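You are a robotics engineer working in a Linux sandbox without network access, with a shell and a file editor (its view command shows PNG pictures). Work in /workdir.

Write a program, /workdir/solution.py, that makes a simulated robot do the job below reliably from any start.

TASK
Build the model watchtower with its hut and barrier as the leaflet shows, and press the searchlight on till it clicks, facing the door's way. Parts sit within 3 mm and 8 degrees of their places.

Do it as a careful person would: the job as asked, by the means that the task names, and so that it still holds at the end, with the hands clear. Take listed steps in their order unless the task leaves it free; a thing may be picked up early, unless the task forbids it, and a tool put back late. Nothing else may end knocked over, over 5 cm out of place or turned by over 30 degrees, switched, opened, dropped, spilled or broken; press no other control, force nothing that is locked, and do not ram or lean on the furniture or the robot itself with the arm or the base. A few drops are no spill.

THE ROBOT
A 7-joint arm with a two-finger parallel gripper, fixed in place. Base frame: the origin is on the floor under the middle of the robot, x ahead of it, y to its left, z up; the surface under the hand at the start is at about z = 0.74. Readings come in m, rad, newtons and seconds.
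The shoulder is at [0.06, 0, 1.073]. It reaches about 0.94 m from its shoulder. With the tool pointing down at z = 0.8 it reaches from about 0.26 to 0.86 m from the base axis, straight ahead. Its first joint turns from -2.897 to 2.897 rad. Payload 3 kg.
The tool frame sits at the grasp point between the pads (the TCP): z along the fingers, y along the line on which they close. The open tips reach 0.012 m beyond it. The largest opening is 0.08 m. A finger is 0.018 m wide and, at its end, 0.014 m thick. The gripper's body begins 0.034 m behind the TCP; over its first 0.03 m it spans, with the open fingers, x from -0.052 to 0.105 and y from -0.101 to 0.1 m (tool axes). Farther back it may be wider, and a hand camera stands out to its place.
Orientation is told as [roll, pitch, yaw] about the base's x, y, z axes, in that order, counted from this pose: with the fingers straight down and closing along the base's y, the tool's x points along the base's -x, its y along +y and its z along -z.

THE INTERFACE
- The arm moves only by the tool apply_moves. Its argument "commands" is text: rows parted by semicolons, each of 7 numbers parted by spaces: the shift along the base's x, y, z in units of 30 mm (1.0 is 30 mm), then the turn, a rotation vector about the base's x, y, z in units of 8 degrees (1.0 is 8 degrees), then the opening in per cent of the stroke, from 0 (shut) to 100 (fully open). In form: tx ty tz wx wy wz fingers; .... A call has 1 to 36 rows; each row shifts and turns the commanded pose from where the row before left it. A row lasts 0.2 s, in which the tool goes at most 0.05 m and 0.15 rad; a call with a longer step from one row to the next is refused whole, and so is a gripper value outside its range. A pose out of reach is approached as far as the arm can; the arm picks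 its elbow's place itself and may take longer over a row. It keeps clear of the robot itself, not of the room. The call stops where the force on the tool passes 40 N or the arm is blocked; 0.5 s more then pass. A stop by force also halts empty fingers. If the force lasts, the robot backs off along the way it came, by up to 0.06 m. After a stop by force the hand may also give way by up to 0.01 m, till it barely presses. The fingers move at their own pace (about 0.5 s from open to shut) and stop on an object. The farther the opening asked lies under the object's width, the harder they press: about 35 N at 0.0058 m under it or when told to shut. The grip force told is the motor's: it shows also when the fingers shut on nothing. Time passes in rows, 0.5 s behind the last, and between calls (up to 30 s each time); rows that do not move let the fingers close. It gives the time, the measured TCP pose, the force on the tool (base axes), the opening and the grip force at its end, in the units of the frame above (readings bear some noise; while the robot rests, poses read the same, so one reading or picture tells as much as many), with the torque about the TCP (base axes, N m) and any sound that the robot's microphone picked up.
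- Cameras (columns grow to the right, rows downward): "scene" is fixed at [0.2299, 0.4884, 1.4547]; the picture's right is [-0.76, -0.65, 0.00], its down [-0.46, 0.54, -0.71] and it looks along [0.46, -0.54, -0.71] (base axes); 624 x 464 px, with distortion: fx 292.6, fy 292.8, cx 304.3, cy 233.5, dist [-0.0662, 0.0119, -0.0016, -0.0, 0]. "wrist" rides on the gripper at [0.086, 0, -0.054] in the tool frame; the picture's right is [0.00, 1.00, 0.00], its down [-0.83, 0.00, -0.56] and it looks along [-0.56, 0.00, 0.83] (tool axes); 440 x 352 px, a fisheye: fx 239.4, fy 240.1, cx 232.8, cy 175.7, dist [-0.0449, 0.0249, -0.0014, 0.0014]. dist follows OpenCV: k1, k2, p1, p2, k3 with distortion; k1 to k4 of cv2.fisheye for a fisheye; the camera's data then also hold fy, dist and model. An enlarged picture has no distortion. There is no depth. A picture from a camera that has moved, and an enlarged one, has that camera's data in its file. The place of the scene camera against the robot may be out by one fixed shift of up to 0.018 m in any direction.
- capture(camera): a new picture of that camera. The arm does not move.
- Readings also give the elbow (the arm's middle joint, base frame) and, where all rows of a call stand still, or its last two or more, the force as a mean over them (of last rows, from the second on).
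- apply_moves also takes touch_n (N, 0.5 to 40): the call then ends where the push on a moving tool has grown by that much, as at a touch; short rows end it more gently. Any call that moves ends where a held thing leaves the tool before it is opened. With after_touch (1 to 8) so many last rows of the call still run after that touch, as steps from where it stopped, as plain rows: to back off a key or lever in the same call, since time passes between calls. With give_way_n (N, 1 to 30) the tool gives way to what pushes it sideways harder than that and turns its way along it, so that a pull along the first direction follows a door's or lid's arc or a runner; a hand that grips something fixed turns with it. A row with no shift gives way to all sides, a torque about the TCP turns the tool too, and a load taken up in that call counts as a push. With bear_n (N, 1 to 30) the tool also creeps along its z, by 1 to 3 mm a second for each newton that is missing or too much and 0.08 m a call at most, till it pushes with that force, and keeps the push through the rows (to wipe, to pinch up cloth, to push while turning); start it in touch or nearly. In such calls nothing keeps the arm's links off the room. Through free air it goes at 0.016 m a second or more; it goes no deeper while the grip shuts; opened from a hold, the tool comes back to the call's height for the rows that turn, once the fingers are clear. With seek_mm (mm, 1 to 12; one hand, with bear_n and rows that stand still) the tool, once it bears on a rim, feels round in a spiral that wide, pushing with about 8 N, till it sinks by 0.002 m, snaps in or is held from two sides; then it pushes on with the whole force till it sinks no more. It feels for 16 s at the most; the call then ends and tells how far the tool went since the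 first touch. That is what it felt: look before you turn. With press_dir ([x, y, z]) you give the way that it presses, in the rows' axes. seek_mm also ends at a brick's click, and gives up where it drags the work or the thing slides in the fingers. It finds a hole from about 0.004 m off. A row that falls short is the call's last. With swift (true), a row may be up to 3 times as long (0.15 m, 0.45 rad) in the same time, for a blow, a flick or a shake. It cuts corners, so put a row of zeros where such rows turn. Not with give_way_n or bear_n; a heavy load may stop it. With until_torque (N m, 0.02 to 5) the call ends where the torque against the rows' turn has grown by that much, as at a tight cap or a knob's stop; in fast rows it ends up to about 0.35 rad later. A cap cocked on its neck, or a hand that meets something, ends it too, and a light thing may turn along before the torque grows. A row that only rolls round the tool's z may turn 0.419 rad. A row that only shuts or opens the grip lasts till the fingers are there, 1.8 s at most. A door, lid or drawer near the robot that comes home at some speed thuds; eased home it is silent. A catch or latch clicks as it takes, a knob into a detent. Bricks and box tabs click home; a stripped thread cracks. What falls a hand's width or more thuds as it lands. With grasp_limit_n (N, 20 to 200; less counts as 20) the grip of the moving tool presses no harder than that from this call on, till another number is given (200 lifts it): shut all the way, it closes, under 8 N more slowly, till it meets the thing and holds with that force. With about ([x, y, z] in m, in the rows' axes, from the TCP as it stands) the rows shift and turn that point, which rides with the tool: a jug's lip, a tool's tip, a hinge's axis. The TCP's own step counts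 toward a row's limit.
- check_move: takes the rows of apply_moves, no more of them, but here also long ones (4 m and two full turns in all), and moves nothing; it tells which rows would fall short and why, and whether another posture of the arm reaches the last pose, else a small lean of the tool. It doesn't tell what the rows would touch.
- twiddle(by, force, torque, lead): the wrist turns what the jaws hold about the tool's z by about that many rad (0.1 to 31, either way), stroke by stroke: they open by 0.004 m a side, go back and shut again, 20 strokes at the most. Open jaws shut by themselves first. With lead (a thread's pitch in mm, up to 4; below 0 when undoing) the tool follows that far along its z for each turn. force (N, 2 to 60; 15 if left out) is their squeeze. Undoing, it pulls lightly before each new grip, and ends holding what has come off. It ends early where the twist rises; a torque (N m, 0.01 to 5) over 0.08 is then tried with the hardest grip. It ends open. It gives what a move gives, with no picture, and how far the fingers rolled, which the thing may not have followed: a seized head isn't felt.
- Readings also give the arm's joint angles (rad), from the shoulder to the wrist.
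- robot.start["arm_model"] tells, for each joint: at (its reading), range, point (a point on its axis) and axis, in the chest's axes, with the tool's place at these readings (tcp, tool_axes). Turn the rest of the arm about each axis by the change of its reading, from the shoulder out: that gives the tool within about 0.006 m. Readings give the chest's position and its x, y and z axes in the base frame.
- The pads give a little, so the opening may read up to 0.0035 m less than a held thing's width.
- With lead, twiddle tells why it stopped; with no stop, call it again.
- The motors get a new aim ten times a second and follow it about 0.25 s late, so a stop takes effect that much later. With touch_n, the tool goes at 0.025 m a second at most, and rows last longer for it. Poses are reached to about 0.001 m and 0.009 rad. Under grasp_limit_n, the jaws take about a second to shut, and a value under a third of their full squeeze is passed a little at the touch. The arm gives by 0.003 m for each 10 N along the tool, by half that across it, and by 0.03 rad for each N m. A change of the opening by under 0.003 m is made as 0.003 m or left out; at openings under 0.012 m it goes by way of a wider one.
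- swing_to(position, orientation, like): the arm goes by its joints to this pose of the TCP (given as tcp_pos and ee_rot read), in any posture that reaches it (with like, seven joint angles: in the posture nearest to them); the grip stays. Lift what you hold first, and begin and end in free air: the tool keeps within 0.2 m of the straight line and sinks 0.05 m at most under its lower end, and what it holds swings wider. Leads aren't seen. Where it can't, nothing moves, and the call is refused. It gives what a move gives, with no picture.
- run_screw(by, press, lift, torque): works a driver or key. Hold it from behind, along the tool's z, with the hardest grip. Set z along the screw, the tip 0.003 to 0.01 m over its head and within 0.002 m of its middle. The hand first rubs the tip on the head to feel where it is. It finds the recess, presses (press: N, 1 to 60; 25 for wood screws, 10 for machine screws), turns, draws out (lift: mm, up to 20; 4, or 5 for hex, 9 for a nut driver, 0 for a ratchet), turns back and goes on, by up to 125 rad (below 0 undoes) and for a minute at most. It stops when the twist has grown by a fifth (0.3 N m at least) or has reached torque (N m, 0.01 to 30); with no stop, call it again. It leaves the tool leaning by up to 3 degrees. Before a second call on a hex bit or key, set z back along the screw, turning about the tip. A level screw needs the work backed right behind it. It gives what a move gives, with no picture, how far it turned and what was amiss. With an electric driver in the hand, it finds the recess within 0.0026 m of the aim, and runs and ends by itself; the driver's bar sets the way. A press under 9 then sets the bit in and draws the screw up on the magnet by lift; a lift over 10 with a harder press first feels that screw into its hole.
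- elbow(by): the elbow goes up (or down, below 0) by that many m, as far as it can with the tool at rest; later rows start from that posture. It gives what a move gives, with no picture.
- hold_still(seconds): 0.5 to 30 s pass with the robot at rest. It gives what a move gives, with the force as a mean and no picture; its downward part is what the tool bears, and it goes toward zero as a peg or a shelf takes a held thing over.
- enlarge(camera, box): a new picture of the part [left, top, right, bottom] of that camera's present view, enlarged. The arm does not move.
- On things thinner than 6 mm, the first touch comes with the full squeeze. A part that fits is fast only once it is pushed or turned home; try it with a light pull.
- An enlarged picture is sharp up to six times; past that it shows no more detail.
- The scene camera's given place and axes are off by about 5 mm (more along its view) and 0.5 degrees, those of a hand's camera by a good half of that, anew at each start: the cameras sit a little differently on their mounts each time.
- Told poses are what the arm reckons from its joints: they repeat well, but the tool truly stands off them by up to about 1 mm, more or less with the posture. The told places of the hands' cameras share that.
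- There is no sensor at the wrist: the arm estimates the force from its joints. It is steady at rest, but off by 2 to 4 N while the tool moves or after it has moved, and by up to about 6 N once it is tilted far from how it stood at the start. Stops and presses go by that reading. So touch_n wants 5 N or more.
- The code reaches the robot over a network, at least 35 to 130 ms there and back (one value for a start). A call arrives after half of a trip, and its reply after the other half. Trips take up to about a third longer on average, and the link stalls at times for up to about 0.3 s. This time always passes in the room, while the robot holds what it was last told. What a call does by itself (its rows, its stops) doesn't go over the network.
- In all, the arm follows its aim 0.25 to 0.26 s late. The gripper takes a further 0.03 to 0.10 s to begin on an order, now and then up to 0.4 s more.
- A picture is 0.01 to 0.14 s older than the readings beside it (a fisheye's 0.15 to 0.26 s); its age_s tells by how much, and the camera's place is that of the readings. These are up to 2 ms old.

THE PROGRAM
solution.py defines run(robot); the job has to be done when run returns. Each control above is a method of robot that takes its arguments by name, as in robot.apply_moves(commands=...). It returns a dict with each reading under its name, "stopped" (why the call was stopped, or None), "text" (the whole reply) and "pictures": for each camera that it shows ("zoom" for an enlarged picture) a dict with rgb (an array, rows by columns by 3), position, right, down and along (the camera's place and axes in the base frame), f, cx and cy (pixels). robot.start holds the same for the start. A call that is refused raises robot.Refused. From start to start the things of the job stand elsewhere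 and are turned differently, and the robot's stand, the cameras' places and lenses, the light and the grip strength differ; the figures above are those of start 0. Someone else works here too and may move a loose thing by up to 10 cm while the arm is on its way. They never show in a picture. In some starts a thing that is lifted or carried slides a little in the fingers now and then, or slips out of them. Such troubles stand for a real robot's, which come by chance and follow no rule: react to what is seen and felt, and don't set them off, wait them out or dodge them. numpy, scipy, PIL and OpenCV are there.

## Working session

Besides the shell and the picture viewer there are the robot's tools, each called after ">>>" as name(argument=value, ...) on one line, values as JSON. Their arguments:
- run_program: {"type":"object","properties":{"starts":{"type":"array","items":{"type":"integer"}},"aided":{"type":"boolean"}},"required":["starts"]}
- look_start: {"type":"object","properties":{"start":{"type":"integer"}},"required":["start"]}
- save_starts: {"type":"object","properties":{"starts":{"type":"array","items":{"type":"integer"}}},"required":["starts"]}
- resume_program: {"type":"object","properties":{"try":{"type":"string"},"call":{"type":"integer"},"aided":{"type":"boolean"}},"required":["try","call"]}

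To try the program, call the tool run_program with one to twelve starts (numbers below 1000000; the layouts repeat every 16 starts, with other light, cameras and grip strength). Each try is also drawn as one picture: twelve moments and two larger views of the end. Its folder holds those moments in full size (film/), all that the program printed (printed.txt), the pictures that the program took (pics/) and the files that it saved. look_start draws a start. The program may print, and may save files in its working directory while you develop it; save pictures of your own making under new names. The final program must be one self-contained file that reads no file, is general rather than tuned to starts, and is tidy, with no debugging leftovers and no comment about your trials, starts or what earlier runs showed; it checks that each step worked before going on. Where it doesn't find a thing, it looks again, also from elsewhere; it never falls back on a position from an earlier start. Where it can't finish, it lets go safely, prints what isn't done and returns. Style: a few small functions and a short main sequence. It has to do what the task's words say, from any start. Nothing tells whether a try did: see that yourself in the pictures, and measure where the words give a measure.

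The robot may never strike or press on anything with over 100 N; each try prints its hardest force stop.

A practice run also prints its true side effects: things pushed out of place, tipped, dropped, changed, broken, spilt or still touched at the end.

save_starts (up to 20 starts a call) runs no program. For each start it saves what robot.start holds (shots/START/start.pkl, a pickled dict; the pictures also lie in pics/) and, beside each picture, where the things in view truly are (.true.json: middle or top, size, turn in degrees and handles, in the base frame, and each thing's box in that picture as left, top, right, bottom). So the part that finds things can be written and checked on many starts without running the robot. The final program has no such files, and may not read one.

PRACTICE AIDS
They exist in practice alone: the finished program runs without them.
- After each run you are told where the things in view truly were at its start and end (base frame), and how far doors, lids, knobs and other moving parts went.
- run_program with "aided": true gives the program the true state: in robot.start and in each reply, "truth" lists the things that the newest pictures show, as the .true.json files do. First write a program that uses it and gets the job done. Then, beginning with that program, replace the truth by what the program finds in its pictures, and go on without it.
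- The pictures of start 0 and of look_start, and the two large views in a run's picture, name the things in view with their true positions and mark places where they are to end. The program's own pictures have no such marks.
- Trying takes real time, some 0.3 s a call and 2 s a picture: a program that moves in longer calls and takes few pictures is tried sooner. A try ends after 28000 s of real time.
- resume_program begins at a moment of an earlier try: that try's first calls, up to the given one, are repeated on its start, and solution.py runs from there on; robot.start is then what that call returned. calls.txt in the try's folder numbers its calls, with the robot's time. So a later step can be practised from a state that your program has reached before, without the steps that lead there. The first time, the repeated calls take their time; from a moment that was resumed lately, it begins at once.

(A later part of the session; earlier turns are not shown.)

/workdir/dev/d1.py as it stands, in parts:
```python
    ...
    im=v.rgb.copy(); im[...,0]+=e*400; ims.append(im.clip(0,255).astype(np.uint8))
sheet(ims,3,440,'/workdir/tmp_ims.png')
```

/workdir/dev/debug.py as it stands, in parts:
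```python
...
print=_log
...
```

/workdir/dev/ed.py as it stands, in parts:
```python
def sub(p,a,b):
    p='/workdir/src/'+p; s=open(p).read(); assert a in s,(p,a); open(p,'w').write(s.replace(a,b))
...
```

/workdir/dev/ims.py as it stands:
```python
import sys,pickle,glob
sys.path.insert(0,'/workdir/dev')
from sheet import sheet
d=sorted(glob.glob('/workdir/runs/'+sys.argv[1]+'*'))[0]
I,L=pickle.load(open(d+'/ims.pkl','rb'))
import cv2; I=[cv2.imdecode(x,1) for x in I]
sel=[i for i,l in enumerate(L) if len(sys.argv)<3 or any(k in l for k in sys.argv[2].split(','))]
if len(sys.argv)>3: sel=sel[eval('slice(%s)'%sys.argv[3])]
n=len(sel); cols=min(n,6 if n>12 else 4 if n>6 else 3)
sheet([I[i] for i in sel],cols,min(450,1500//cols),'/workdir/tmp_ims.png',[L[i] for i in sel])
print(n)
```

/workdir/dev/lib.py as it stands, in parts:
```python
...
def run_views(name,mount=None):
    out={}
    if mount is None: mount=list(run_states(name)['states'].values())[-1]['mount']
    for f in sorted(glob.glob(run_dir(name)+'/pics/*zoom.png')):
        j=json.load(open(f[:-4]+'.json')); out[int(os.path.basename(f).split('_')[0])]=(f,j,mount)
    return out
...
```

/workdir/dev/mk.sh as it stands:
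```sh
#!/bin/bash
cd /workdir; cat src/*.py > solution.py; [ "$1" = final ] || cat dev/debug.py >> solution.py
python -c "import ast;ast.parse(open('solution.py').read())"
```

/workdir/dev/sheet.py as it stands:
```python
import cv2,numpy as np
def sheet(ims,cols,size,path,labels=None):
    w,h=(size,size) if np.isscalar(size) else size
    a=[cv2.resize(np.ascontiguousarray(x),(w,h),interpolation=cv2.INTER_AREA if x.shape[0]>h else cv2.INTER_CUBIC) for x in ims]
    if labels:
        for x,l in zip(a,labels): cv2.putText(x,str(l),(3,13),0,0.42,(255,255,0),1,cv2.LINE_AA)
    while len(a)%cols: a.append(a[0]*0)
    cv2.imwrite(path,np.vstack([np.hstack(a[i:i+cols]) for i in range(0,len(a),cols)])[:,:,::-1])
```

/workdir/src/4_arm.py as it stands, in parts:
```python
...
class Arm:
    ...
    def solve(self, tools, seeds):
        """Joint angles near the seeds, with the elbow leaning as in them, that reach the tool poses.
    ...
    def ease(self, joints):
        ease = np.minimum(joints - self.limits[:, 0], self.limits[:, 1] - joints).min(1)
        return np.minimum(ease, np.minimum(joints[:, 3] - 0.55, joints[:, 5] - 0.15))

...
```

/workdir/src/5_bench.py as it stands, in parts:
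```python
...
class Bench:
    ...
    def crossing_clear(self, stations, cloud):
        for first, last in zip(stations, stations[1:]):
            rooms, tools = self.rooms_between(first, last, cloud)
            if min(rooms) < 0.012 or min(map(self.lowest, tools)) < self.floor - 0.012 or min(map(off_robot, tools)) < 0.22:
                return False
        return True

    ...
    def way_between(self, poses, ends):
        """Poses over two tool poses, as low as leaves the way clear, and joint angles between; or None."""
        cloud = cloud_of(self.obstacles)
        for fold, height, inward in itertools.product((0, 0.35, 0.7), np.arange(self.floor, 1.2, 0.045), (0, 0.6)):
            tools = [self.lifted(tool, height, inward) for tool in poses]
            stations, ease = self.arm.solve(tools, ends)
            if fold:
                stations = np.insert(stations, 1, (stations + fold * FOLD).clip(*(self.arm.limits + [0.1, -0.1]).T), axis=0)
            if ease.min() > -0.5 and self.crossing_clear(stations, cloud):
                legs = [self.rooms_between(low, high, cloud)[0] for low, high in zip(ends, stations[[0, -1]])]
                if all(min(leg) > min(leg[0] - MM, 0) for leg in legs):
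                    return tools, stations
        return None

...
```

```bash
cd /workdir && cat dev/debug.py dev/resume.py dev/lib.py dev/ed.py dev/q7.py; ls dev runs
```

```text
# appended after the sources for practice runs: logs to log.txt and saves overlays
import sys as _sys, time as _time, pickle as _pickle, traceback as _tb
np.set_printoptions(suppress=True,linewidth=200,precision=1)
_IMS=[];_LAB=[];_B=[];_T={};_N=[0];_LOG=open('log.txt','w');_SUM=[];_VIEWS=[]
_print=print
def _log(*w): _print(*w,file=_LOG,flush=True)
print=_log
def _draw(v,sh,pose):
    im=v.rgb.astype(np.uint8).copy(); _,px,al,ln=v.edges_of(sh,pose)
    for p,a,l in zip(px,al,ln):
        if np.abs(p).max()<5000 and l<500: cv2.line(im,tuple(((p-a*l*.2)*16).astype(int)),tuple(((p+a*l*.2)*16).astype(int)),(0,255,255),1,cv2.LINE_AA,4)
    return cv2.imencode('.jpg',im)[1]
def _d(a,b):
    s,t=difference(a,b); return '%s %s'%(s/MM,t/DEG)
def _tr(p):
    t=_T.get(p.name); return '' if not t else 'T%s y%d t%d'%((np.array(t['centre'])*1000).astype(int),t['yaw'],t['tilt'])
def _state():
    b=_B[0]
    return dict(poses={p.name:q for p,q in b.poses.items()},mount=b.mount,built=[p.name for p in b.built],lost={p.name:q for p,q in b.lost.items()},held=b.held and b.held.name,grasp=b.grasp,span=b.span,joints=b.arm.joints)
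_STATES={}
def note(tag,*w):
    b=_B[0]; pre='%d %.0fs %s'%(_N[0],b.arm.state['time'],tag)
    if tag in('take','held','support','after','seen'):
        p,a,s,V=w
        if not V: return _log(pre,p.name,'no view')
        c,t=edge_support(p.shape,s,V)
        _log(pre,p.name,_d(a,s),'m%.2f/%.2f'%(c/(t+.01),t),*((carry(s,p.shape.middle)/MM,_tr(p)) if tag!='held' else ())); _IMS.append(_draw(V[-1],p.shape,s)); _LAB.append('%d %s %s'%(_N[0],tag,p.name))
    elif tag=='plan':
        p,c=w; _STATES[_N[0]]=_state()
        _log(pre,p.name,c and '%s grasp %s z%s x%s span%.0f open%.0f/%.0f goal%s up%.1f j3 %.1f/%.1f'%('FINAL' if c.final else 'DRAG' if c.dragged else 'STOP',c.grasp[:3,3]/MM,c.grasp[:3,2],c.grasp[:3,0],c.span/MM,c.taking/MM,c.leaving/MM,c.goal[:3,3]/MM,c.goal[2,2],c.postures[0][2],c.postures[1][2]),'cpu%.0f'%_time.process_time())
        if c and not c.final: _SUM.append(('drag:' if c.dragged else 'stop:')+p.name.split()[-1])
    elif tag=='grip': _log(pre,'%.1f'%(w[1]/MM),w[2]['gripper_force'],w[2]['contact_force'])
    elif tag=='aim': _log(pre,w[1][0]/MM,w[1][1]/DEG)
    elif tag=='down': _log(pre,'T' if 'asked' in str(w[1]) else str(w[1])[:40],w[2][0]/MM,w[2][1]/DEG,w[3]['contact_force'])
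    elif tag=='survey':
        _log(pre,'mount',_d(np.eye(4),b.mount),'missing',[p.name for p in STEPS if p not in b.poses])
    else:
        _log(pre,*w)
        if tag=='TROUBLE':
            _SUM.append('#%d %s'%(_N[0],str(w[0])[:60])); _STATES[_N[0]]=_state()
            if sum(x[0]=='#' for x in _SUM)>=7: raise SystemError('dev limit')
_KNOWN={'stopped','text','time','tcp_pos','ee_rot','contact_force','torque','gripper_width','gripper_force','joint angles','elbow','chest position','chest axes','pictures','truth'}
class _Robot:
    def __init__(s,r): s.r=r; s.start=r.start; s.Refused=r.Refused
    def __getattr__(s,n):
        f=getattr(s.r,n)
        def g(**k):
            _N[0]+=1
            if _N[0]>900: raise SystemError('dev calls')
            try: out=f(**k)
            except s.Refused as e: _log('  #%d'%_N[0],n,'REFUSED',str(e)[:200],k,_B[0].arm.joints.tolist()); raise
            if n=='swing_to' and np.abs(np.array(k['like'])-out['joint angles']).max()>.2: _log('  ~%d'%_N[0],'like',np.array(k['like']),'got',np.array(out['joint angles']),'from',_B[0].arm.joints)
            if n=='apply_moves':
                a=_B[0].arm; q=np.array(out['joint angles']); e=a.solve(a.chain(q[None])[2],a.joints)[0][0]
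                if np.abs(e-q).max()>.25: _log('  ~%d'%_N[0],'rows expected',e,'got',q,'from',a.joints)
            tr=out.get('truth') or []
            for t in (tr['things'] if isinstance(tr,dict) else tr): _T[t['name']]=t
            extra={k:v for k,v in out.items() if k not in _KNOWN and not any(x in k for x in ('times;','joints allow','mean force'))}
            extra={k:v for k,v in extra.items() if 'stop' not in k}; st=str(out.get('stopped'))
            if extra or st!='None' and 'as was asked' not in st: _log('  #%d'%_N[0],n,st[:90],extra or '')
            return out
        return g
_run=run; _init=Bench.__init__
def _new(self,robot): _init(self,robot); _B[:]=[self]
Bench.__init__=_new
def run(robot):
    t=_time.process_time()
    try: _run(_Robot(robot))
    except Exception: _log(_tb.format_exc()); _SUM.append('EXC '+_tb.format_exc().strip().splitlines()[-1][:100])
    finally:
        _print('cpu %.0f'%(_time.process_time()-t),'built',len(_B[0].built)-1,_SUM)
        _STATES[_N[0]]=_state()
        _pickle.dump((_IMS,_LAB),open('ims.pkl','wb')); _pickle.dump(dict(states=_STATES,start=robot.start,truth=_T),open('states.pkl','wb'))

def _resumed(robot):
    import glob
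    name,call=open('/workdir/dev/resume.txt').read().split()[:2]
    d=_pickle.load(open(glob.glob('/workdir/runs/'+name+'*')[0]+'/states.pkl','rb')); s=d['states'][int(call)]
    r=_Robot(robot); now=r.start; r.start=d['start']; b=Bench(r); _N[0]=int(call)
    A={p.name:p for p in STEPS+[BASE,LEAFLET,WALLS,SCENE_CAMERA]}|{'wall':WALLS}
    b.arm.state=now; b.arm.opening=min(STROKE,b.arm.width+0.001) if not s['held'] else s['span']-0.01
    b.poses={A[n]:p for n,p in s['poses'].items()}; b.mount=s['mount']; b.built=[A[n] for n in s['built']]; b.lost={A[n]:p for n,p in s['lost'].items()}
    b.surveys=1; b.held=s['held'] and A[s['held']]; b.grasp=s['grasp']; b.span=s['span']
    return b,d['start']
def run(robot):
    b,start=_resumed(robot)
    try: _go(b)
    except Exception: _log(_tb.format_exc()); _SUM.append('EXC '+_tb.format_exc()[-120:])
    finally:
        _print('built',len(b.built)-1,_SUM)
        _STATES[_N[0]]=_state()
        _pickle.dump((_IMS,_LAB),open('ims.pkl','wb')); _pickle.dump(dict(states=_STATES,start=start,truth=_T),open('states.pkl','wb'))
def _go(b): build(b)
import glob,sys,os,pickle,json,time
sys.path.insert(0,'/workdir/dev')
from sheet import sheet
for _f in sorted(glob.glob('/workdir/src/*.py')): exec(compile(open(_f).read(),_f,'exec'))
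ALL={p.name:p for p in [BASE,LEAFLET]+STEPS}
def true_pose(t):
    p=ALL[t['name']]
    if p is LEAFLET: return frame(t['centre'][:2]+[TABLE])@spin(t['yaw']*DEG)@frame((0,-p.shape.middle[1],0))
    if t['tilt']>30: return frame(t['centre'])@spin(t['yaw']*DEG)@frame(turn=(0,-np.pi/2,0))@frame(-p.shape.middle)
    return frame(t['centre'][:2]+[TABLE if t['foot_top_z'][0]<0.742 else t['foot_top_z'][0]])@spin(t['yaw']*DEG)@frame(-p.shape.middle*[1,1,0])
def truth_of(i):
    T={}
    for c in ['scene','wrist']:
        for t in json.load(open(f'/workdir/shots/{i%16}/pics/000_{c}.true.json'))['things']: T[t['name']]=t
    return T
def draw(v,items,k=1,col=(0,255,255)):
    im=cv2.resize(v.rgb.astype(np.uint8),None,fx=k,fy=k,interpolation=cv2.INTER_CUBIC)
    for sh,pose in items:
        _,px,al,ln=v.edges_of(sh,pose,screened=sh not in (PALM,FINGER))
        for p,a,l in zip(px,al,ln):
            if np.abs(p).max()<5000 and l<500: cv2.line(im,tuple((((p-a*l*.2+.5)*k-.5)*16).astype(int)),tuple((((p+a*l*.2+.5)*k-.5)*16).astype(int)),col,1,cv2.LINE_AA,4)
    return im

def run_dir(name): return sorted(glob.glob('/workdir/runs/'+name+'*'))[0]
def run_states(name): return pickle.load(open(run_dir(name)+'/states.pkl','rb'))
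def run_views(name,mount=None):
    out={}
    if mount is None: mount=list(run_states(name)['states'].values())[-1]['mount']
    for f in sorted(glob.glob(run_dir(name)+'/pics/*zoom.png')):
        j=json.load(open(f[:-4]+'.json')); out[int(os.path.basename(f).split('_')[0])]=(f,j,mount)
    return out
def load_view(e):
    f,j,mount=e; p={k:np.array(v) if isinstance(v,list) else v for k,v in j.items()}; p['rgb']=cv2.imread(f)[:,:,::-1]
    return View(p,mount)
def bench_at(name,call=None):
    d=run_states(name); s=d['states'][call or max(d['states'])]
    class R: start=d['start']
    b=Bench(R); A={p.name:p for p in STEPS+[BASE,LEAFLET,WALLS,SCENE_CAMERA]}|{'wall':WALLS}
    b.poses={A[n]:p for n,p in s['poses'].items()}; b.mount=s['mount']; b.built=[A[n] for n in s['built']]; b.lost={A[n]:p for n,p in s['lost'].items()}
    b.held=s['held'] and A[s['held']]; b.grasp=s['grasp']; b.span=s['span']
    t=b.arm.chain(s['joints'][None])[2][0]
    b.arm.state=dict(b.arm.state,**{'joint angles':s['joints'],'tcp_pos':t[:3,3],'ee_rot':Rotation.from_matrix((t@DOWN)[:3,:3]).as_euler('xyz'),'gripper_width':s['span'] if s['held'] else .08})
    if s['held']: b.arm.opening=s['span']-.01
    return b
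np.set_printoptions(suppress=True,linewidth=200,precision=2)
def sub(p,a,b):
    p='/workdir/src/'+p; s=open(p).read(); assert a in s,(p,a); open(p,'w').write(s.replace(a,b))
def between(p,a,b,new):
    p='/workdir/src/'+p; s=open(p).read(); i=s.index(a); j=s.index(b,i) if b else len(s); open(p,'w').write(s[:i]+new+s[j:])
from lib import *
import lib
b=bench_at('020_start57',394); b.surveys=1
def fp(bench,part): yield np.array([.5156,.3966,.74])
lib.free_places=fp
plan=next_carry(b,LAMP); print(plan.postures,plan.grasp[:3,3])
tool=b.poses[LAMP]@plan.grasp; p=b.arm.solve([backed(tool)],plan.postures[0])[0][0]; print(p)
tools,st=b.way_to(backed(tool),p); print(b.arm.joints,[t[:3,3] for t in tools]); print(st)
print('leans',b.arm.chain(np.vstack([p,st]))[1][:,3,2])
dev:
__pycache__
d1.py
debug.py
e1.py
e2.py
e3.py
e4.py
e5.py
ed.py
fake.py
fitdims.py
ims.py
lib.py
mini.py
mk.sh
p1.py
p2.py
p3.py
q1.py
q2.py
q3.py
q4.py
q5.py
q6.py
q7.py
r1.py
r2.py
rectp.py
resume.py
resume.txt
s1.py
sheet.py
v1.py
v10.py
v11.py
v2.py
v3.py
v4.py
v5.py
v6.py
v7.py
v8.py
v9.py
x_one.py
x_probe.py
x_when.py

runs:
002_start13
003_start14
004_start14
005_start12
006_start3
007_start17
007_start20
008_start19
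008_start22
008_start23
008_start28
008_start29
008_start31
009_start13
010_start13
011_start21
012_start21
012_start35
013_start21
014_start21
014_start35
014_start39
014_start42
015_start21
016_start21
017_start21
018_start48
018_start49
018_start50
018_start52
019_start54
019_start64
019_start66
019_start68
020_start56
020_start57
020_start82
020_start84
```

```bash
cd /workdir && OMP_NUM_THREADS=1 python dev/q7.py; cat > tmp/e.py <<'E'
import sys; sys.path.insert(0,'/workdir/dev')
from ed import *
sub('5_bench.py','''            stations, ease = self.arm.solve(tools, ends)
            if fold:
''','''            stations, ease = self.arm.solve(tools, ends)
            if ease.min() < -0.5 or np.abs(stations - ends)[:, [0, 2]].max() > 0.6:
                continue
            if fold:
''')
sub('5_bench.py','''            if ease.min() > -0.5 and self.crossing_clear(stations, cloud):''','''            if self.crossing_clear(stations, cloud):''')
E
python tmp/e.py; OMP_NUM_THREADS=1 python dev/q7.py
```

```text
(array([-0.66,  0.71,  0.64,  2.2 , -0.91,  0.52,  1.34]), array([ 0.72,  0.69, -0.  ,  1.98,  0.  ,  0.48,  0.72])) [ 0.01 -0.    0.02]
[-0.78  0.58  0.8   2.26 -0.77  0.6   1.25]
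[ 0.92 -0.1   0.01  2.2   0.02  1.22  0.08] [array([0.32, 0.36, 1.1 ]), array([0.41, 0.03, 1.1 ])]
[[ 0.93 -0.22  0.01  2.21  0.02  1.33  0.09]
 [-2.37  0.77  2.55  2.58 -0.42  1.26  1.1 ]]
leans [ 0.39 -0.    0.39]
(array([ 0.03,  0.61, -0.  ,  2.06,  0.31,  0.77, -2.72]), array([ 0.67,  0.78, -0.  ,  1.74,  0.27,  0.92, -2.67])) [ 0.01 -0.    0.03]
[ 0.    0.5  -0.    2.05  0.27  0.89 -2.69]
[ 0.92 -0.1   0.01  2.2   0.02  1.22  0.08] [array([0.34, 0.38, 1.05]), array([0.59, 0.03, 1.01])]
[[ 0.92 -0.1   0.01  2.2   0.02  1.22  0.08]
 [-0.01  0.18  0.    1.96  0.21  1.29 -2.59]]
leans [ 0. -0.  0.]
```

```bash
cd /workdir && dev/mk.sh && tail -3 solution.py && du -sh runs && df -h /workdir | tail -1
```

```text
        _print('cpu %.0f'%(_time.process_time()-t),'built',len(_B[0].built)-1,_SUM)
        _STATES[_N[0]]=_state()
        _pickle.dump((_IMS,_LAB),open('ims.pkl','wb')); _pickle.dump(dict(states=_STATES,start=robot.start,truth=_T),open('states.pkl','wb'))
1.4G	runs
/dev/vda        252G  2.8G   79G   4% /
```

>>> run_program(starts=[97,98,99,101,103,106], aided=true)

```text
start 97: the program ran to its end; ended at 1074 s after 724 calls; force stops 0; side effects: none; picture: runs/021_start97/film.png
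truly, at the start (base frame, m): tower base middle [0.6, -0.221, 0.755], turned 97.0 degrees; door storey middle [0.598, -0.484, 0.77], turned -69.0 degrees; slit storey middle [0.615, 0.026, 0.763], turned -62.0 degrees; window storey middle [0.396, -0.476, 0.766], turned 55.0 degrees; tower ledge middle [0.773, -0.295, 0.751], turned -127.0 degrees; lookout cabin middle [0.814, 0.005, 0.762], turned -55.0 degrees; railed roof middle [0.355, -0.264, 0.752], turned 141.0 degrees; door stair middle [0.639, -0.387, 0.749], turned -2.0 degrees; sentry hut middle [0.945, -0.072, 0.764], turned 104.0 degrees; pointed roof middle [0.512, -0.342, 0.751], turned -156.0 degrees; striped barrier middle [0.431, -0.382, 0.752], turned -42.0 degrees; searchlight middle [0.432, -0.624, 0.75], turned -7.0 degrees
truly, at the end (base frame, m): tower base middle [0.601, -0.221, 0.755], turned 97.0 degrees; door storey middle [0.585, -0.258, 0.792], turned 97.0 degrees; slit storey middle [0.585, -0.258, 0.837], turned -83.0 degrees; window storey middle [0.586, -0.258, 0.878], turned 97.0 degrees; tower ledge middle [0.586, -0.259, 0.908], turned -173.0 degrees; lookout cabin middle [0.586, -0.259, 0.933], turned -83.0 degrees; railed roof middle [0.586, -0.258, 0.959], turned -173.0 degrees; door stair middle [0.619, -0.254, 0.771], turned 97.0 degrees; sentry hut middle [0.568, -0.176, 0.786], turned 97.0 degrees; pointed roof middle [0.568, -0.176, 0.815], turned -173.0 degrees; striped barrier middle [0.638, -0.181, 0.774], turned 96.0 degrees; searchlight middle [0.586, -0.258, 0.979], turned 97.0 degrees; leaflet middle [0.833, -0.48, 0.873], turned -135.0 degrees
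cpu 190 built 11 ['drag:hut', '#363 the sentry hut is not where it was', 'drag:hut', '#510 the window storey left the fingers', 'stop:searchlight', '#634 there is no clear way for the arm', 'stop:searchlight', '#660 there is no clear way for the arm', 'stop:searchlight']

start 98: the program ran to its end; ended at 855 s after 483 calls; force stops 0; side effects: none; picture: runs/021_start98/film.png
truly, at the start (base frame, m): tower base middle [0.476, 0.517, 0.755], turned -50.0 degrees; door storey middle [0.824, 0.329, 0.77], turned -14.0 degrees; slit storey middle [0.305, 0.764, 0.763], turned 115.0 degrees; window storey middle [0.432, 0.366, 0.766], turned -159.0 degrees; tower ledge middle [0.34, 0.381, 0.751], turned 47.0 degrees; lookout cabin middle [0.243, 0.538, 0.762], turned 165.0 degrees; railed roof middle [0.524, 0.646, 0.752], turned 138.0 degrees; door stair middle [0.329, 0.51, 0.749], turned -121.0 degrees; sentry hut middle [0.387, 0.717, 0.764], turned 96.0 degrees; pointed roof middle [0.616, 0.382, 0.751], turned 111.0 degrees; striped barrier middle [0.592, 0.219, 0.752], turned 164.0 degrees; searchlight middle [0.79, 0.463, 0.75], turned 51.0 degrees
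truly, at the end (base frame, m): tower base middle [0.476, 0.517, 0.755], turned -50.0 degrees; door storey middle [0.469, 0.557, 0.792], turned -50.0 degrees; slit storey middle [0.469, 0.557, 0.837], turned 130.0 degrees; window storey middle [0.469, 0.558, 0.878], turned -140.0 degrees; tower ledge middle [0.469, 0.558, 0.908], turned 39.0 degrees; lookout cabin middle [0.468, 0.558, 0.933], turned 129.0 degrees; railed roof middle [0.468, 0.558, 0.959], turned 129.0 degrees; door stair middle [0.442, 0.534, 0.771], turned -51.0 degrees; sentry hut middle [0.528, 0.498, 0.786], turned -51.0 degrees; pointed roof middle [0.529, 0.498, 0.815], turned 129.0 degrees; striped barrier middle [0.466, 0.463, 0.774], turned -50.0 degrees; searchlight middle [0.468, 0.557, 0.979], turned -51.0 degrees; leaflet middle [0.653, 0.734, 0.873], turned -46.0 degrees
cpu 216 built 11 ['stop:roof', 'drag:searchlight', 'drag:searchlight', '#328 the tower ledge left the fingers', 'stop:searchlight', 'stop:searchlight']

start 99: the program ran to its end; ended at 728 s after 429 calls; force stops 0; side effects: none; picture: runs/021_start99/film.png
truly, at the start (base frame, m): tower base middle [0.652, 0.12, 0.755], turned -92.0 degrees; door storey middle [0.727, -0.03, 0.77], turned -70.0 degrees; slit storey middle [0.645, 0.487, 0.763], turned -103.0 degrees; window storey middle [0.777, 0.083, 0.766], turned 44.0 degrees; tower ledge middle [0.613, 0.27, 0.751], turned -36.0 degrees; lookout cabin middle [0.484, 0.136, 0.762], turned -71.0 degrees; railed roof middle [0.613, -0.032, 0.752], turned -26.0 degrees; door stair middle [0.798, 0.192, 0.749], turned 71.0 degrees; sentry hut middle [0.779, 0.284, 0.764], turned -66.0 degrees; pointed roof middle [0.755, -0.134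, 0.751], turned -11.0 degrees; striped barrier middle [0.552, -0.186, 0.752], turned 26.0 degrees; searchlight middle [0.573, -0.109, 0.75], turned 45.0 degrees
truly, at the end (base frame, m): tower base middle [0.652, 0.12, 0.755], turned -92.0 degrees; door storey middle [0.673, 0.154, 0.792], turned -92.0 degrees; slit storey middle [0.674, 0.155, 0.837], turned -92.0 degrees; window storey middle [0.674, 0.155, 0.878], turned 88.0 degrees; tower ledge middle [0.674, 0.155, 0.908], turned -2.0 degrees; lookout cabin middle [0.675, 0.155, 0.933], turned -92.0 degrees; railed roof middle [0.675, 0.156, 0.959], turned -2.0 degrees; door stair middle [0.638, 0.155, 0.771], turned -92.0 degrees; sentry hut middle [0.679, 0.071, 0.786], turned -92.0 degrees; pointed roof middle [0.679, 0.071, 0.815], turned -2.0 degrees; striped barrier middle [0.609, 0.086, 0.774], turned -92.0 degrees; searchlight middle [0.674, 0.156, 0.979], turned -92.0 degrees
cpu 122 built 11 ['stop:stair', 'stop:searchlight']

start 101: the program ran to its end; ended at 624 s after 375 calls; force stops 0; side effects: none; picture: runs/021_start101/film.png
truly, at the start (base frame, m): tower base middle [0.598, 0.182, 0.755], turned -24.0 degrees; door storey middle [0.661, -0.003, 0.77], turned 12.0 degrees; slit storey middle [0.423, 0.261, 0.763], turned -128.0 degrees; window storey middle [0.618, -0.113, 0.766], turned -104.0 degrees; tower ledge middle [0.598, 0.387, 0.751], turned -57.0 degrees; lookout cabin middle [0.563, 0.498, 0.762], turned 91.0 degrees; railed roof middle [0.524, -0.099, 0.752], turned 80.0 degrees; door stair middle [0.572, 0.313, 0.749], turned -117.0 degrees; sentry hut middle [0.801, 0.426, 0.764], turned 103.0 degrees; pointed roof middle [0.57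, -0.013, 0.751], turned 52.0 degrees; striped barrier middle [0.759, 0.137, 0.752], turned -96.0 degrees; searchlight middle [0.665, 0.06, 0.75], turned -74.0 degrees
truly, at the end (base frame, m): tower base middle [0.598, 0.183, 0.755], turned -24.0 degrees; door storey middle [0.574, 0.215, 0.792], turned -24.0 degrees; slit storey middle [0.574, 0.215, 0.837], turned -114.0 degrees; window storey middle [0.574, 0.215, 0.878], turned -114.0 degrees; tower ledge middle [0.574, 0.216, 0.908], turned -114.0 degrees; lookout cabin middle [0.574, 0.215, 0.933], turned 65.0 degrees; railed roof middle [0.574, 0.215, 0.959], turned 155.0 degrees; door stair middle [0.56, 0.183, 0.771], turned -24.0 degrees; sentry hut middle [0.653, 0.189, 0.786], turned -24.0 degrees; pointed roof middle [0.653, 0.189, 0.815], turned 66.0 degrees; striped barrier middle [0.613, 0.13, 0.774], turned -24.0 degrees; searchlight middle [0.574, 0.215, 0.979], turned -24.0 degrees
cpu 99 built 11 ['stop:searchlight']

start 103: the program ran to its end; ended at 1340 s after 883 calls; force stops 0; side effects: none; picture: runs/021_start103/film.png
truly, at the start (base frame, m): tower base middle [0.516, 0.029, 0.755], turned -43.0 degrees; door storey middle [0.84, -0.1, 0.77], turned 132.0 degrees; slit storey middle [0.779, 0.286, 0.763], turned 112.0 degrees; window storey middle [0.731, 0.116, 0.766], turned -4.0 degrees; tower ledge middle [0.505, 0.243, 0.751], turned 135.0 degrees; lookout cabin middle [0.647, 0.196, 0.762], turned -151.0 degrees; railed roof middle [0.485, -0.147, 0.752], turned 68.0 degrees; door stair middle [0.623, 0.366, 0.749], turned -171.0 degrees; sentry hut middle [0.754, 0.191, 0.764], turned -127.0 degrees; pointed roof middle [0.716, -0.032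, 0.751], turned 132.0 degrees; striped barrier middle [0.699, -0.249, 0.752], turned -125.0 degrees; searchlight middle [0.744, 0.05, 0.75], turned -101.0 degrees
truly, at the end (base frame, m): tower base middle [0.516, 0.029, 0.755], turned -44.0 degrees; door storey middle [0.505, 0.067, 0.792], turned 47.0 degrees; slit storey middle [0.505, 0.067, 0.837], turned 47.0 degrees; window storey middle [0.505, 0.067, 0.878], turned 47.0 degrees; tower ledge middle [0.504, 0.067, 0.908], turned 137.0 degrees; lookout cabin middle [0.504, 0.067, 0.933], turned -133.0 degrees; railed roof middle [0.504, 0.067, 0.959], turned 47.0 degrees; door stair middle [0.481, 0.042, 0.771], turned -43.0 degrees; sentry hut middle [0.57, 0.016, 0.786], turned -44.0 degrees; pointed roof middle [0.57, 0.016, 0.815], turned 136.0 degrees; striped barrier middle [0.513, -0.026, 0.774], turned -44.0 degrees; searchlight middle [0.503, 0.067, 0.979], turned -43.0 degrees
cpu 273 built 11 ['#636 the window storey left the fingers', '#637 the arm stopped: stopped in row 1: the held thing left the t', '#704 the striped barrier does not go down', 'stop:searchlight', 'stop:searchlight']

start 106: the program ran to its end; ended at 341 s after 195 calls; force stops 0; side effects: none; picture: runs/021_start106/film.png
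truly, at the start (base frame, m): tower base middle [0.594, 0.236, 0.755], turned -1.0 degrees; door storey middle [0.751, 0.059, 0.77], turned 43.0 degrees; slit storey middle [0.532, 0.418, 0.763], turned -10.0 degrees; window storey middle [0.651, 0.117, 0.766], turned -11.0 degrees; tower ledge middle [0.721, 0.441, 0.751], turned -94.0 degrees; lookout cabin middle [0.756, 0.353, 0.762], turned 80.0 degrees; railed roof middle [0.492, -0.088, 0.752], turned 145.0 degrees; door stair middle [0.504, 0.355, 0.749], turned -41.0 degrees; sentry hut middle [0.635, 0.553, 0.764], turned 173.0 degrees; pointed roof middle [0.885, -0.031, 0.751], turned -167.0 degrees; striped barrier middle [0.595, -0.045, 0.752], turned 175.0 degrees; searchlight middle [0.685, -0.083, 0.75], turned 69.0 degrees
truly, at the end (base frame, m): tower base middle [0.594, 0.236, 0.755], turned -1.0 degrees; door storey middle [0.56, 0.257, 0.792], turned -2.0 degrees; slit storey middle [0.532, 0.418, 0.763], turned -10.0 degrees; window storey middle [0.651, 0.117, 0.766], turned -11.0 degrees; tower ledge middle [0.721, 0.441, 0.751], turned -94.0 degrees; lookout cabin middle [0.756, 0.353, 0.762], turned 80.0 degrees; railed roof middle [0.492, -0.088, 0.752], turned 145.0 degrees; door stair middle [0.504, 0.355, 0.749], turned -41.0 degrees; sentry hut middle [0.643, 0.263, 0.786], turned -1.0 degrees; pointed roof middle [0.885, -0.031, 0.751], turned -167.0 degrees; striped barrier middle [0.595, -0.045, 0.752], turned 175.0 degrees; searchlight middle [0.685, -0.083, 0.75], turned 69.0 degrees
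cpu 85 built 2 ['#123 the sentry hut left the fingers', '#174 no grasp reaches the pointed roof', '#179 no grasp reaches the pointed roof', '#183 no grasp reaches the pointed roof', '#187 no grasp reaches the pointed roof', '#191 no grasp reaches the pointed roof', '#195 no grasp reaches the pointed roof', 'EXC SystemError: dev limit']
```

```bash
cd /workdir && cut -c1-230 runs/021_start103/log.txt | grep -v " aim \| support \| held " | head -70; python dev/ims.py 021_start103 door
```

```text
524 711s plan sentry hut FINAL grasp [ 0.   0.  33.7] z[-0.2  0.  -1. ] x[ 1.  -0.  -0.2] span34 open50/50 goal[570.6  15.3 762. ] up1.0 j3 -0.0/-0.0 cpu141
528 723s take sentry hut [-0.5  1.   0.1] [-0.1  0.  -0.1] m0.89/0.38 [754.7 192.  764.6] T[754 191 764] y-127 t0
531 728s grip -0.1 41.5 [0.8, 0.5, -1.2]
539 741s down T [ 0.2 -0.1  0.5] [ 0.1 -0.   0.3] [-0.4, 1.6, -0.7]
543 745s after sentry hut [-0.9 -0.3  0.3] [0.2 0.1 0.3] m0.89/0.38 [569.8  15.  786.8] T[570  16 786] y-43 t0
543 745s plan door storey FINAL grasp [ 0.   0.  45.3] z[ 0.3  0.  -0.9] x[-0.9  0.  -0.3] span44 open60/60 goal[505.3  67.2 762. ] up1.0 j3 -0.0/-1.1 cpu146
547 754s take door storey [ 0.4  1.  -0.3] [ 0.1 -0.1 -0.1] m0.89/0.43 [ 839.9 -100.4  769.7] T[ 840 -100  770] y132 t0
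550 759s grip 0.1 41.1 [-0.6, 0.8, -1.4]
561 781s down T [ 0.5 -0.1  0.5] [-0.3  0.2 -0.4] [0.2, 0.8, -0.5]
565 784s after door storey [ 0.5 -0.1  0.6] [-0.3  0.1 -0.3] m0.78/0.43 [505.8  67.2 792.6] T[504  67 792] y46 t0
565 784s plan pointed roof FINAL grasp [ 0.   0.  16.5] z[ 0.  0. -1.] x[-0. -1.  0.] span42 open58/58 goal[570.6  15.3 804. ] up1.0 j3 -0.0/-0.0 cpu158
572 805s take pointed roof [-2.1 -1.   0. ] [ 0.   0.  -0.6] m0.85/0.32 [715.  -33.2 751.6] T[716 -32 751] y132 t0
575 810s grip -1.1 40.7 [0.4, 1.5, -1.3]
582 821s down T [0.6 0.5 1.5] [-0.3  0.1  0.1] [-0.2, 0.8, 0.3]
586 825s after pointed roof [-1.   0.3  0.3] [0.2 0.2 0.1] m0.81/0.32 [569.7  15.5 815.9] T[570  16 815] y136 t0
586 825s plan slit storey FINAL grasp [ 0.   0.  28.8] z[ 0.  0. -1.] x[-1.  0.  0.] span44 open60/60 goal[505.3  67.2 814. ] up1.0 j3 -0.0/0.0 cpu162
590 832s take slit storey [ 0.1 -0.1  0.2] [-0.1  0.   0.4] m0.84/0.55 [780.3 285.4 763.3] T[779 286 763] y112 t0
593 837s grip 0.1 41.3 [1.3, 2.0, -1.3]
601 851s down T [ 0.3 -0.1 -0.6] [-0.2 -0.   0.3] [0.7, 0.2, -0.3]
  ~603 rows expected [ 0.4  0.  -0.3  2.6  0.   0.6  0.9] got [ 0.2  0.  -0.1  2.6  0.   0.6  0.9] from [ 0.2  0.2 -0.   2.6  0.   0.4  0.9]
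605 854s after slit storey [ 0.4 -0.3  0.5] [-0.3  0.   0.1] m0.87/0.55 [505.7  67.  837.5] T[504  67 837] y46 t0
605 854s plan door stair FINAL grasp [ 0.  -7.  19.5] z[-0.   0.5 -0.9] x[-0.   0.9  0.5] span24 open40/40 goal[483.9  44.9 762. ] up1.0 j3 -0.0/-0.0 cpu166
610 864s take door stair [-1.7 -0.5 -0. ] [-0.  -0.   0.1] m0.93/0.15 [623.4 365.3 749. ] T[623 366 749] y-171 t0
613 869s grip -0.6 41.4 [0.7, 2.6, -0.2]
622 885s down T [0.5 0.2 1. ] [0.2 0.  0.2] [1.3, 1.3, 0.3]
626 888s after door stair [ 0.8 -0.8 -0.1] [-0.1 -0.   0.4] m0.91/0.15 [481.9  41.3 770.9] T[481  42 771] y-43 t0
626 888s plan window storey FINAL grasp [ 0.   0.  34.3] z[ 0.  0. -1.] x[-0.  1.  0.] span44 open60/60 goal[505.3  67.2 852. ] up1.0 j3 -0.0/0.0 cpu169
632 897s take window storey [ 0.5 -0.6  0.1] [-0.   0.1  0.2] m0.75/0.57 [732.4 114.8 766.6] T[731 116 766] y-4 t0
635 903s grip 0.1 41.1 [0.0, 0.8, -0.3]
636 904s TROUBLE the window storey left the fingers
Trying anew: the window storey left the fingers.
646 918s plan window storey FINAL grasp [ 0.   0.  34.3] z[-0.   0.2 -1. ] x[-0.   1.   0.2] span44 open60/60 goal[505.3  67.2 852. ] up1.0 j3 -0.0/0.0 cpu174
650 926s take window storey [ 0.2  0.2 -0. ] [-0.  -0.1  0. ] m0.88/0.57 [750.1 117.4 766.5] T[749 117 766] y-3 t0
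653 932s grip 0.1 40.7 [0.6, 1.1, -0.8]
660 944s down T [-0.3  0.1  0. ] [-0.1 -0.   0.1] [0.2, 0.8, -1.5]
664 947s after window storey [-0.8  0.2  0.4] [-0.1 -0.1  0.5] m0.81/0.57 [504.4  67.4 878.9] T[504  67 878] y47 t0
664 947s plan striped barrier FINAL grasp [ 3.7  0.  25.2] z[-0.6  0.  -0.8] x[-0.8  0.   0.6] span22 open38/38 goal[532.1 -45.3 762. ] up1.0 j3 -0.0/-0.0 cpu186
669 964s take striped barrier [ 0.5 -0.9 -0.2] [-0.   0.   0.4] m0.94/0.38 [ 700.3 -250.1  751.9] T[ 699 -249  752] y-125 t0
672 970s grip -0.7 40.6 [1.1, 0.4, 1.5]
679 980s down T [ 0.3 -0.2  8.2] [-0.   0.3  0.2] [-0.6, 1.6, -0.2]
682 982s down T [ 0.1 -0.   8.1] [-0.  -0.2  0. ] [-0.5, 0.5, -0.8]
685 986s down T [0.7 0.  6.6] [-0.   0.1  0. ] [-1.7, 0.9, -0.2]
688 990s down T [-2.6  1.6 14.8] [ 3.8  3.7 -0.3] [-1.4, 1.8, -0.7]
704 1022s TROUBLE the striped barrier does not go down
Trying anew: the striped barrier does not go down.
712 1035s plan striped barrier FINAL grasp [ 3.7  0.  27. ] z[-0.5  0.  -0.9] x[-0.9  0.   0.5] span22 open38/38 goal[532.1 -45.3 762. ] up1.0 j3 -0.0/-0.0 cpu205
718 1053s take striped barrier [ 1.1  0.2 -0.1] [-0.   0.   0.2] m0.95/0.36 [ 704.2 -247.5  752. ] T[ 703 -247  752] y-125 t0
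721 1059s grip -0.7 40.9 [1.3, -1.1, -0.7]
728 1069s down T [0.2 0.  1.1] [ 0.  -0.  -0.1] [0.0, 0.5, -1.6]
732 1073s after striped barrier [1.4 1.2 0.2] [-0.1  0.   0.2] m0.94/0.30 [513.9 -25.4 774.2] T[513 -26 774] y-44 t0
732 1073s plan tower ledge FINAL grasp [ 0.   0.  16.5] z[ 0.  0. -1.] x[-0.  1.  0.] span58 open74/74 goal[505.3  67.2 897. ] up1.0 j3 -0.7/-0.0 cpu215
740 1094s take tower ledge [0.2 0.2 0.5] [-0. -0.  0.] m0.86/0.53 [506.7 243.3 751.6] T[505 243 751] y135 t0
743 1100s grip -1.0 40.6 [1.5, 0.5, -0.7]
753 1116s down T [-0.3  0.1  0.6] [0.1 0.1 0.1] [0.9, 0.7, -0.1]
757 1120s after tower ledge [-0.   0.2  0.6] [-0.1  0.2  0.6] m0.89/0.53 [505.3  67.4 908.6] T[504  67 908] y137 t0
757 1120s plan lookout cabin FINAL grasp [ 0.  0. 24.] z[ 0.  0. -1.] x[-0.  1.  0.] span54 open70/70 goal[505.3  67.2 911. ] up1.0 j3 -0.0/-0.0 cpu219
761 1124s take lookout cabin [0.4 0.3 0.2] [-0.1  0.   0.2] m0.91/0.67 [648.4 195.5 762.2] T[647 196 762] y-151 t0
764 1130s grip -0.1 41.0 [1.2, 1.1, 0.7]
771 1146s down T [-0.3  0.6  0. ] [-0.   0.1 -0.1] [0.1, 0.8, 0.6]
775 1149s after lookout cabin [0.1 0.5 0.3] [-0.4  0.1  0.5] m0.84/0.70 [505.4  67.8 933.3] T[504  68 933] y-133 t0
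775 1149s plan railed roof FINAL grasp [ 0.   0.  16.5] z[ 0.  0. -1.] x[-1.  0.  0.] span58 open74/74 goal[505.3  67.2 947. ] up1.0 j3 0.7/-0.0 cpu228
782 1164s take railed roof [-2.1  1.1 -0.5] [ 0.  -0.1  0.1] m0.72/1.00 [ 484.8 -146.8  751.4] T[ 485 -147  752] y68 t0
785 1170s grip -1.0 40.8 [0.1, 0.7, -1.9]
795 1188s down None [-0.   0.2 -1. ] [-0.1  0.2  0.2] [-1.3, 1.4, 8.1]
800 1193s after railed roof [-1.2  0.4 -0.7] [0.1 0.7 0.6] m0.67/1.00 [504.2  67.6 958.1] T[504  67 959] y47 t0
808 1223s plan searchlight STOP grasp [ 7.5 -0.3 26. ] z[-1.   0.  -0.2] x[ 0.2 -0.  -1. ] span23 open39/39 goal[475.5 305.1 750.7] up0.0 j3 -0.0/-0.0 cpu266
812 1240s take searchlight [0.9 1.1 0.1] [-0.3  0.2 -0.4] m0.84/0.24 [745.4  49.4 750.2] T[744  50 750] y-101 t90
815 1245s grip -0.6 40.7 [0.7, 1.4, -2.0]
823 1258s down T [0.7 0.9 0.3] [-0.1 -0.4  0. ] [0.4, 1.8, -1.6]
827 1261s after searchlight [1.4 0.4 1.4] [-0.2  0.   0.7] m0.75/0.24 [496. 306. 752.] T[496 305 750] y-73 t90
10
```

```bash
cd /workdir && grep -h "leant\|  ~" runs/021_*/log.txt | cut -c1-250 | head -40; grep -c "leant" runs/021_*/log.txt; grep -h "^  #" runs/021_*/log.txt | cut -c1-150 | sed 's/#[0-9]*//' | sort | uniq -c | sort -rn | head -20
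```

```text
  ~62 like [-0.2 -0.  -0.   2.6  0.4  0.6 -1.4] got [ 0.1 -0.  -0.3  2.6  0.3  0.6 -1.4] from [ 0.1 -0.1 -0.2  2.6  0.1  0.6 -0.6]
  ~603 rows expected [ 0.4  0.  -0.3  2.6  0.   0.6  0.9] got [ 0.2  0.  -0.1  2.6  0.   0.6  0.9] from [ 0.2  0.2 -0.   2.6  0.   0.4  0.9]
  ~40 like [ 0.8  0.1 -0.   2.4 -0.3  0.6  1.2] got [ 0.6  0.1  0.2  2.4 -0.3  0.6  1.2] from [ 0.4  0.1  0.1  2.3 -0.1  0.6  0.4]
    ~~~~~~~^^^^^^^
    ~~~~~~~~^^^^^^^^^^^^
                ~~~~~~~~~~^^^^^^^^^^^^
         ~~~~^^^^^^^^^^^^^^^
    ~~~~~^^^^^^^
    ~~~~^^^^^^^^^^^^^^^^^^^^
  ~67 like [-1.   0.   0.   2.5  0.3  0.6 -1.4] got [-0.8  0.  -0.2  2.5  0.4  0.6 -1.5] from [-0.7  0.  -0.2  2.5  0.2  0.6 -0.6]
  ~385 rows expected [-0.4  1.7  0.7  0.6 -0.7  0.2 -3.3] got [-0.5  1.7  1.   0.6 -1.1  0.2 -3.2] from [-0.7  1.4  0.7  1.1 -1.5  0.1 -2.5]
  ~387 rows expected [-0.6  1.6  0.9  0.9 -1.7  0.2 -2.5] got [-0.4  1.5  0.5  0.9 -1.2  0.  -2.6] from [-0.5  1.7  1.   0.6 -1.1  0.2 -3.2]
  ~389 rows expected [-0.6  1.2  0.5  1.2 -1.8  0.  -1.9] got [-0.3  1.2 -0.   1.1 -1.6 -0.2 -1.7] from [-0.4  1.5  0.5  0.9 -1.2  0.  -2.6]
  ~391 rows expected [-0.3  1.1 -0.   1.3 -1.2 -0.2 -2.1] got [-0.3  1.1  0.1  1.2 -1.5 -0.2 -1.9] from [-0.3  1.2 -0.   1.1 -1.6 -0.2 -1.7]
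  ~26 like [ 1.4  0.  -0.   2.4 -0.3  0.6  1.2] got [ 1.1  0.   0.3  2.4 -0.3  0.6  1.2] from [ 1.  -0.2 -0.   2.2  0.   1.2  0.1]
  ~308 rows expected [-0.8  0.4  1.3  2.3 -1.4  0.7 -1.4] got [-0.5  0.3  1.   2.3 -1.2  0.6 -1.4] from [-0.3  0.6  0.8  2.2 -1.7  0.7 -1.1]
  ~36 like [-0.2 -0.  -0.   2.5  0.1  0.6 -0.6] got [ 0.  -0.  -0.3  2.5  0.1  0.6 -0.6] from [ 0.  -0.1 -0.2  2.5 -0.1  0.6  0.3]
  ~37 like [-0.4  0.   0.   2.5  0.4  0.6 -1.5] got [-0.   0.  -0.3  2.5  0.4  0.6 -1.5] from [ 0.  -0.  -0.3  2.5  0.1  0.6 -0.6]
  ~94 like [-0.6 -0.   0.   2.5  0.4  0.6 -1.4] got [-0.4 -0.  -0.2  2.5  0.4  0.6 -1.4] from [-0.3 -0.  -0.1  2.5  0.2  0.6 -0.6]
  ~224 rows expected [-1.2  0.   0.4  2.6  0.6  0.6  0.9] got [-0.7  0.  -0.   2.6  0.6  0.7  0.9] from [-0.8  0.3  0.   2.4  0.7  0.5  0.8]
  ~332 rows expected [ 0.7 -0.  -0.4  2.6 -0.   0.7  0. ] got [ 0.3 -0.   0.   2.6 -0.   0.7 -0. ] from [ 0.3  0.3  0.   2.5 -0.   0.6  0. ]
runs/021_start101/log.txt:0
runs/021_start103/log.txt:0
runs/021_start106/log.txt:0
runs/021_start97/log.txt:0
runs/021_start98/log.txt:0
runs/021_start99/log.txt:0
      5    apply_moves None {'heard': 'snap'}
      2    apply_moves stopped in row 4: the held thing left the tool; the commanded pose is now the measured one 
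      1    apply_moves stopped in row 2: the held thing left the tool; the commanded pose is now the measured one 
      1    apply_moves stopped in row 1: the held thing left the tool; the commanded pose is now the measured one 
```

```bash
cd /workdir && cat dev/sheet.py; ls runs/021_start103/pics/*zoom.png | wc -l; cat > dev/sh.py <<'E'
from lib import *
V=run_views(sys.argv[1]); lo,hi=int(sys.argv[2]),int(sys.argv[3])
ks=[k for k in V if lo<=k<=hi]; print(len(ks))
w=int(sys.argv[4]) if len(sys.argv)>4 else 130
ims=[]
for k in ks:
    im=cv2.resize(cv2.imread(V[k][0]),(w,w),interpolation=cv2.INTER_AREA); cv2.putText(im,str(k),(2,12),0,.42,(0,255,255),1); ims.append(im)
n=1560//w
while len(ims)%n: ims.append(np.zeros_like(ims[0]))
cv2.imwrite('/workdir/tmp_ims.png',np.vstack([np.hstack(ims[i:i+n]) for i in range(0,len(ims),n)]))
E
OMP_NUM_THREADS=1 python dev/sh.py 021_start103 0 524 120
```

```text
import cv2,numpy as np
def sheet(ims,cols,size,path,labels=None):
    w,h=(size,size) if np.isscalar(size) else size
    a=[cv2.resize(np.ascontiguousarray(x),(w,h),interpolation=cv2.INTER_AREA if x.shape[0]>h else cv2.INTER_CUBIC) for x in ims]
    if labels:
        for x,l in zip(a,labels): cv2.putText(x,str(l),(3,13),0,0.42,(255,255,0),1,cv2.LINE_AA)
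    while len(a)%cols: a.append(a[0]*0)
    cv2.imwrite(path,np.vstack([np.hstack(a[i:i+cols]) for i in range(0,len(a),cols)])[:,:,::-1])
276
178
```

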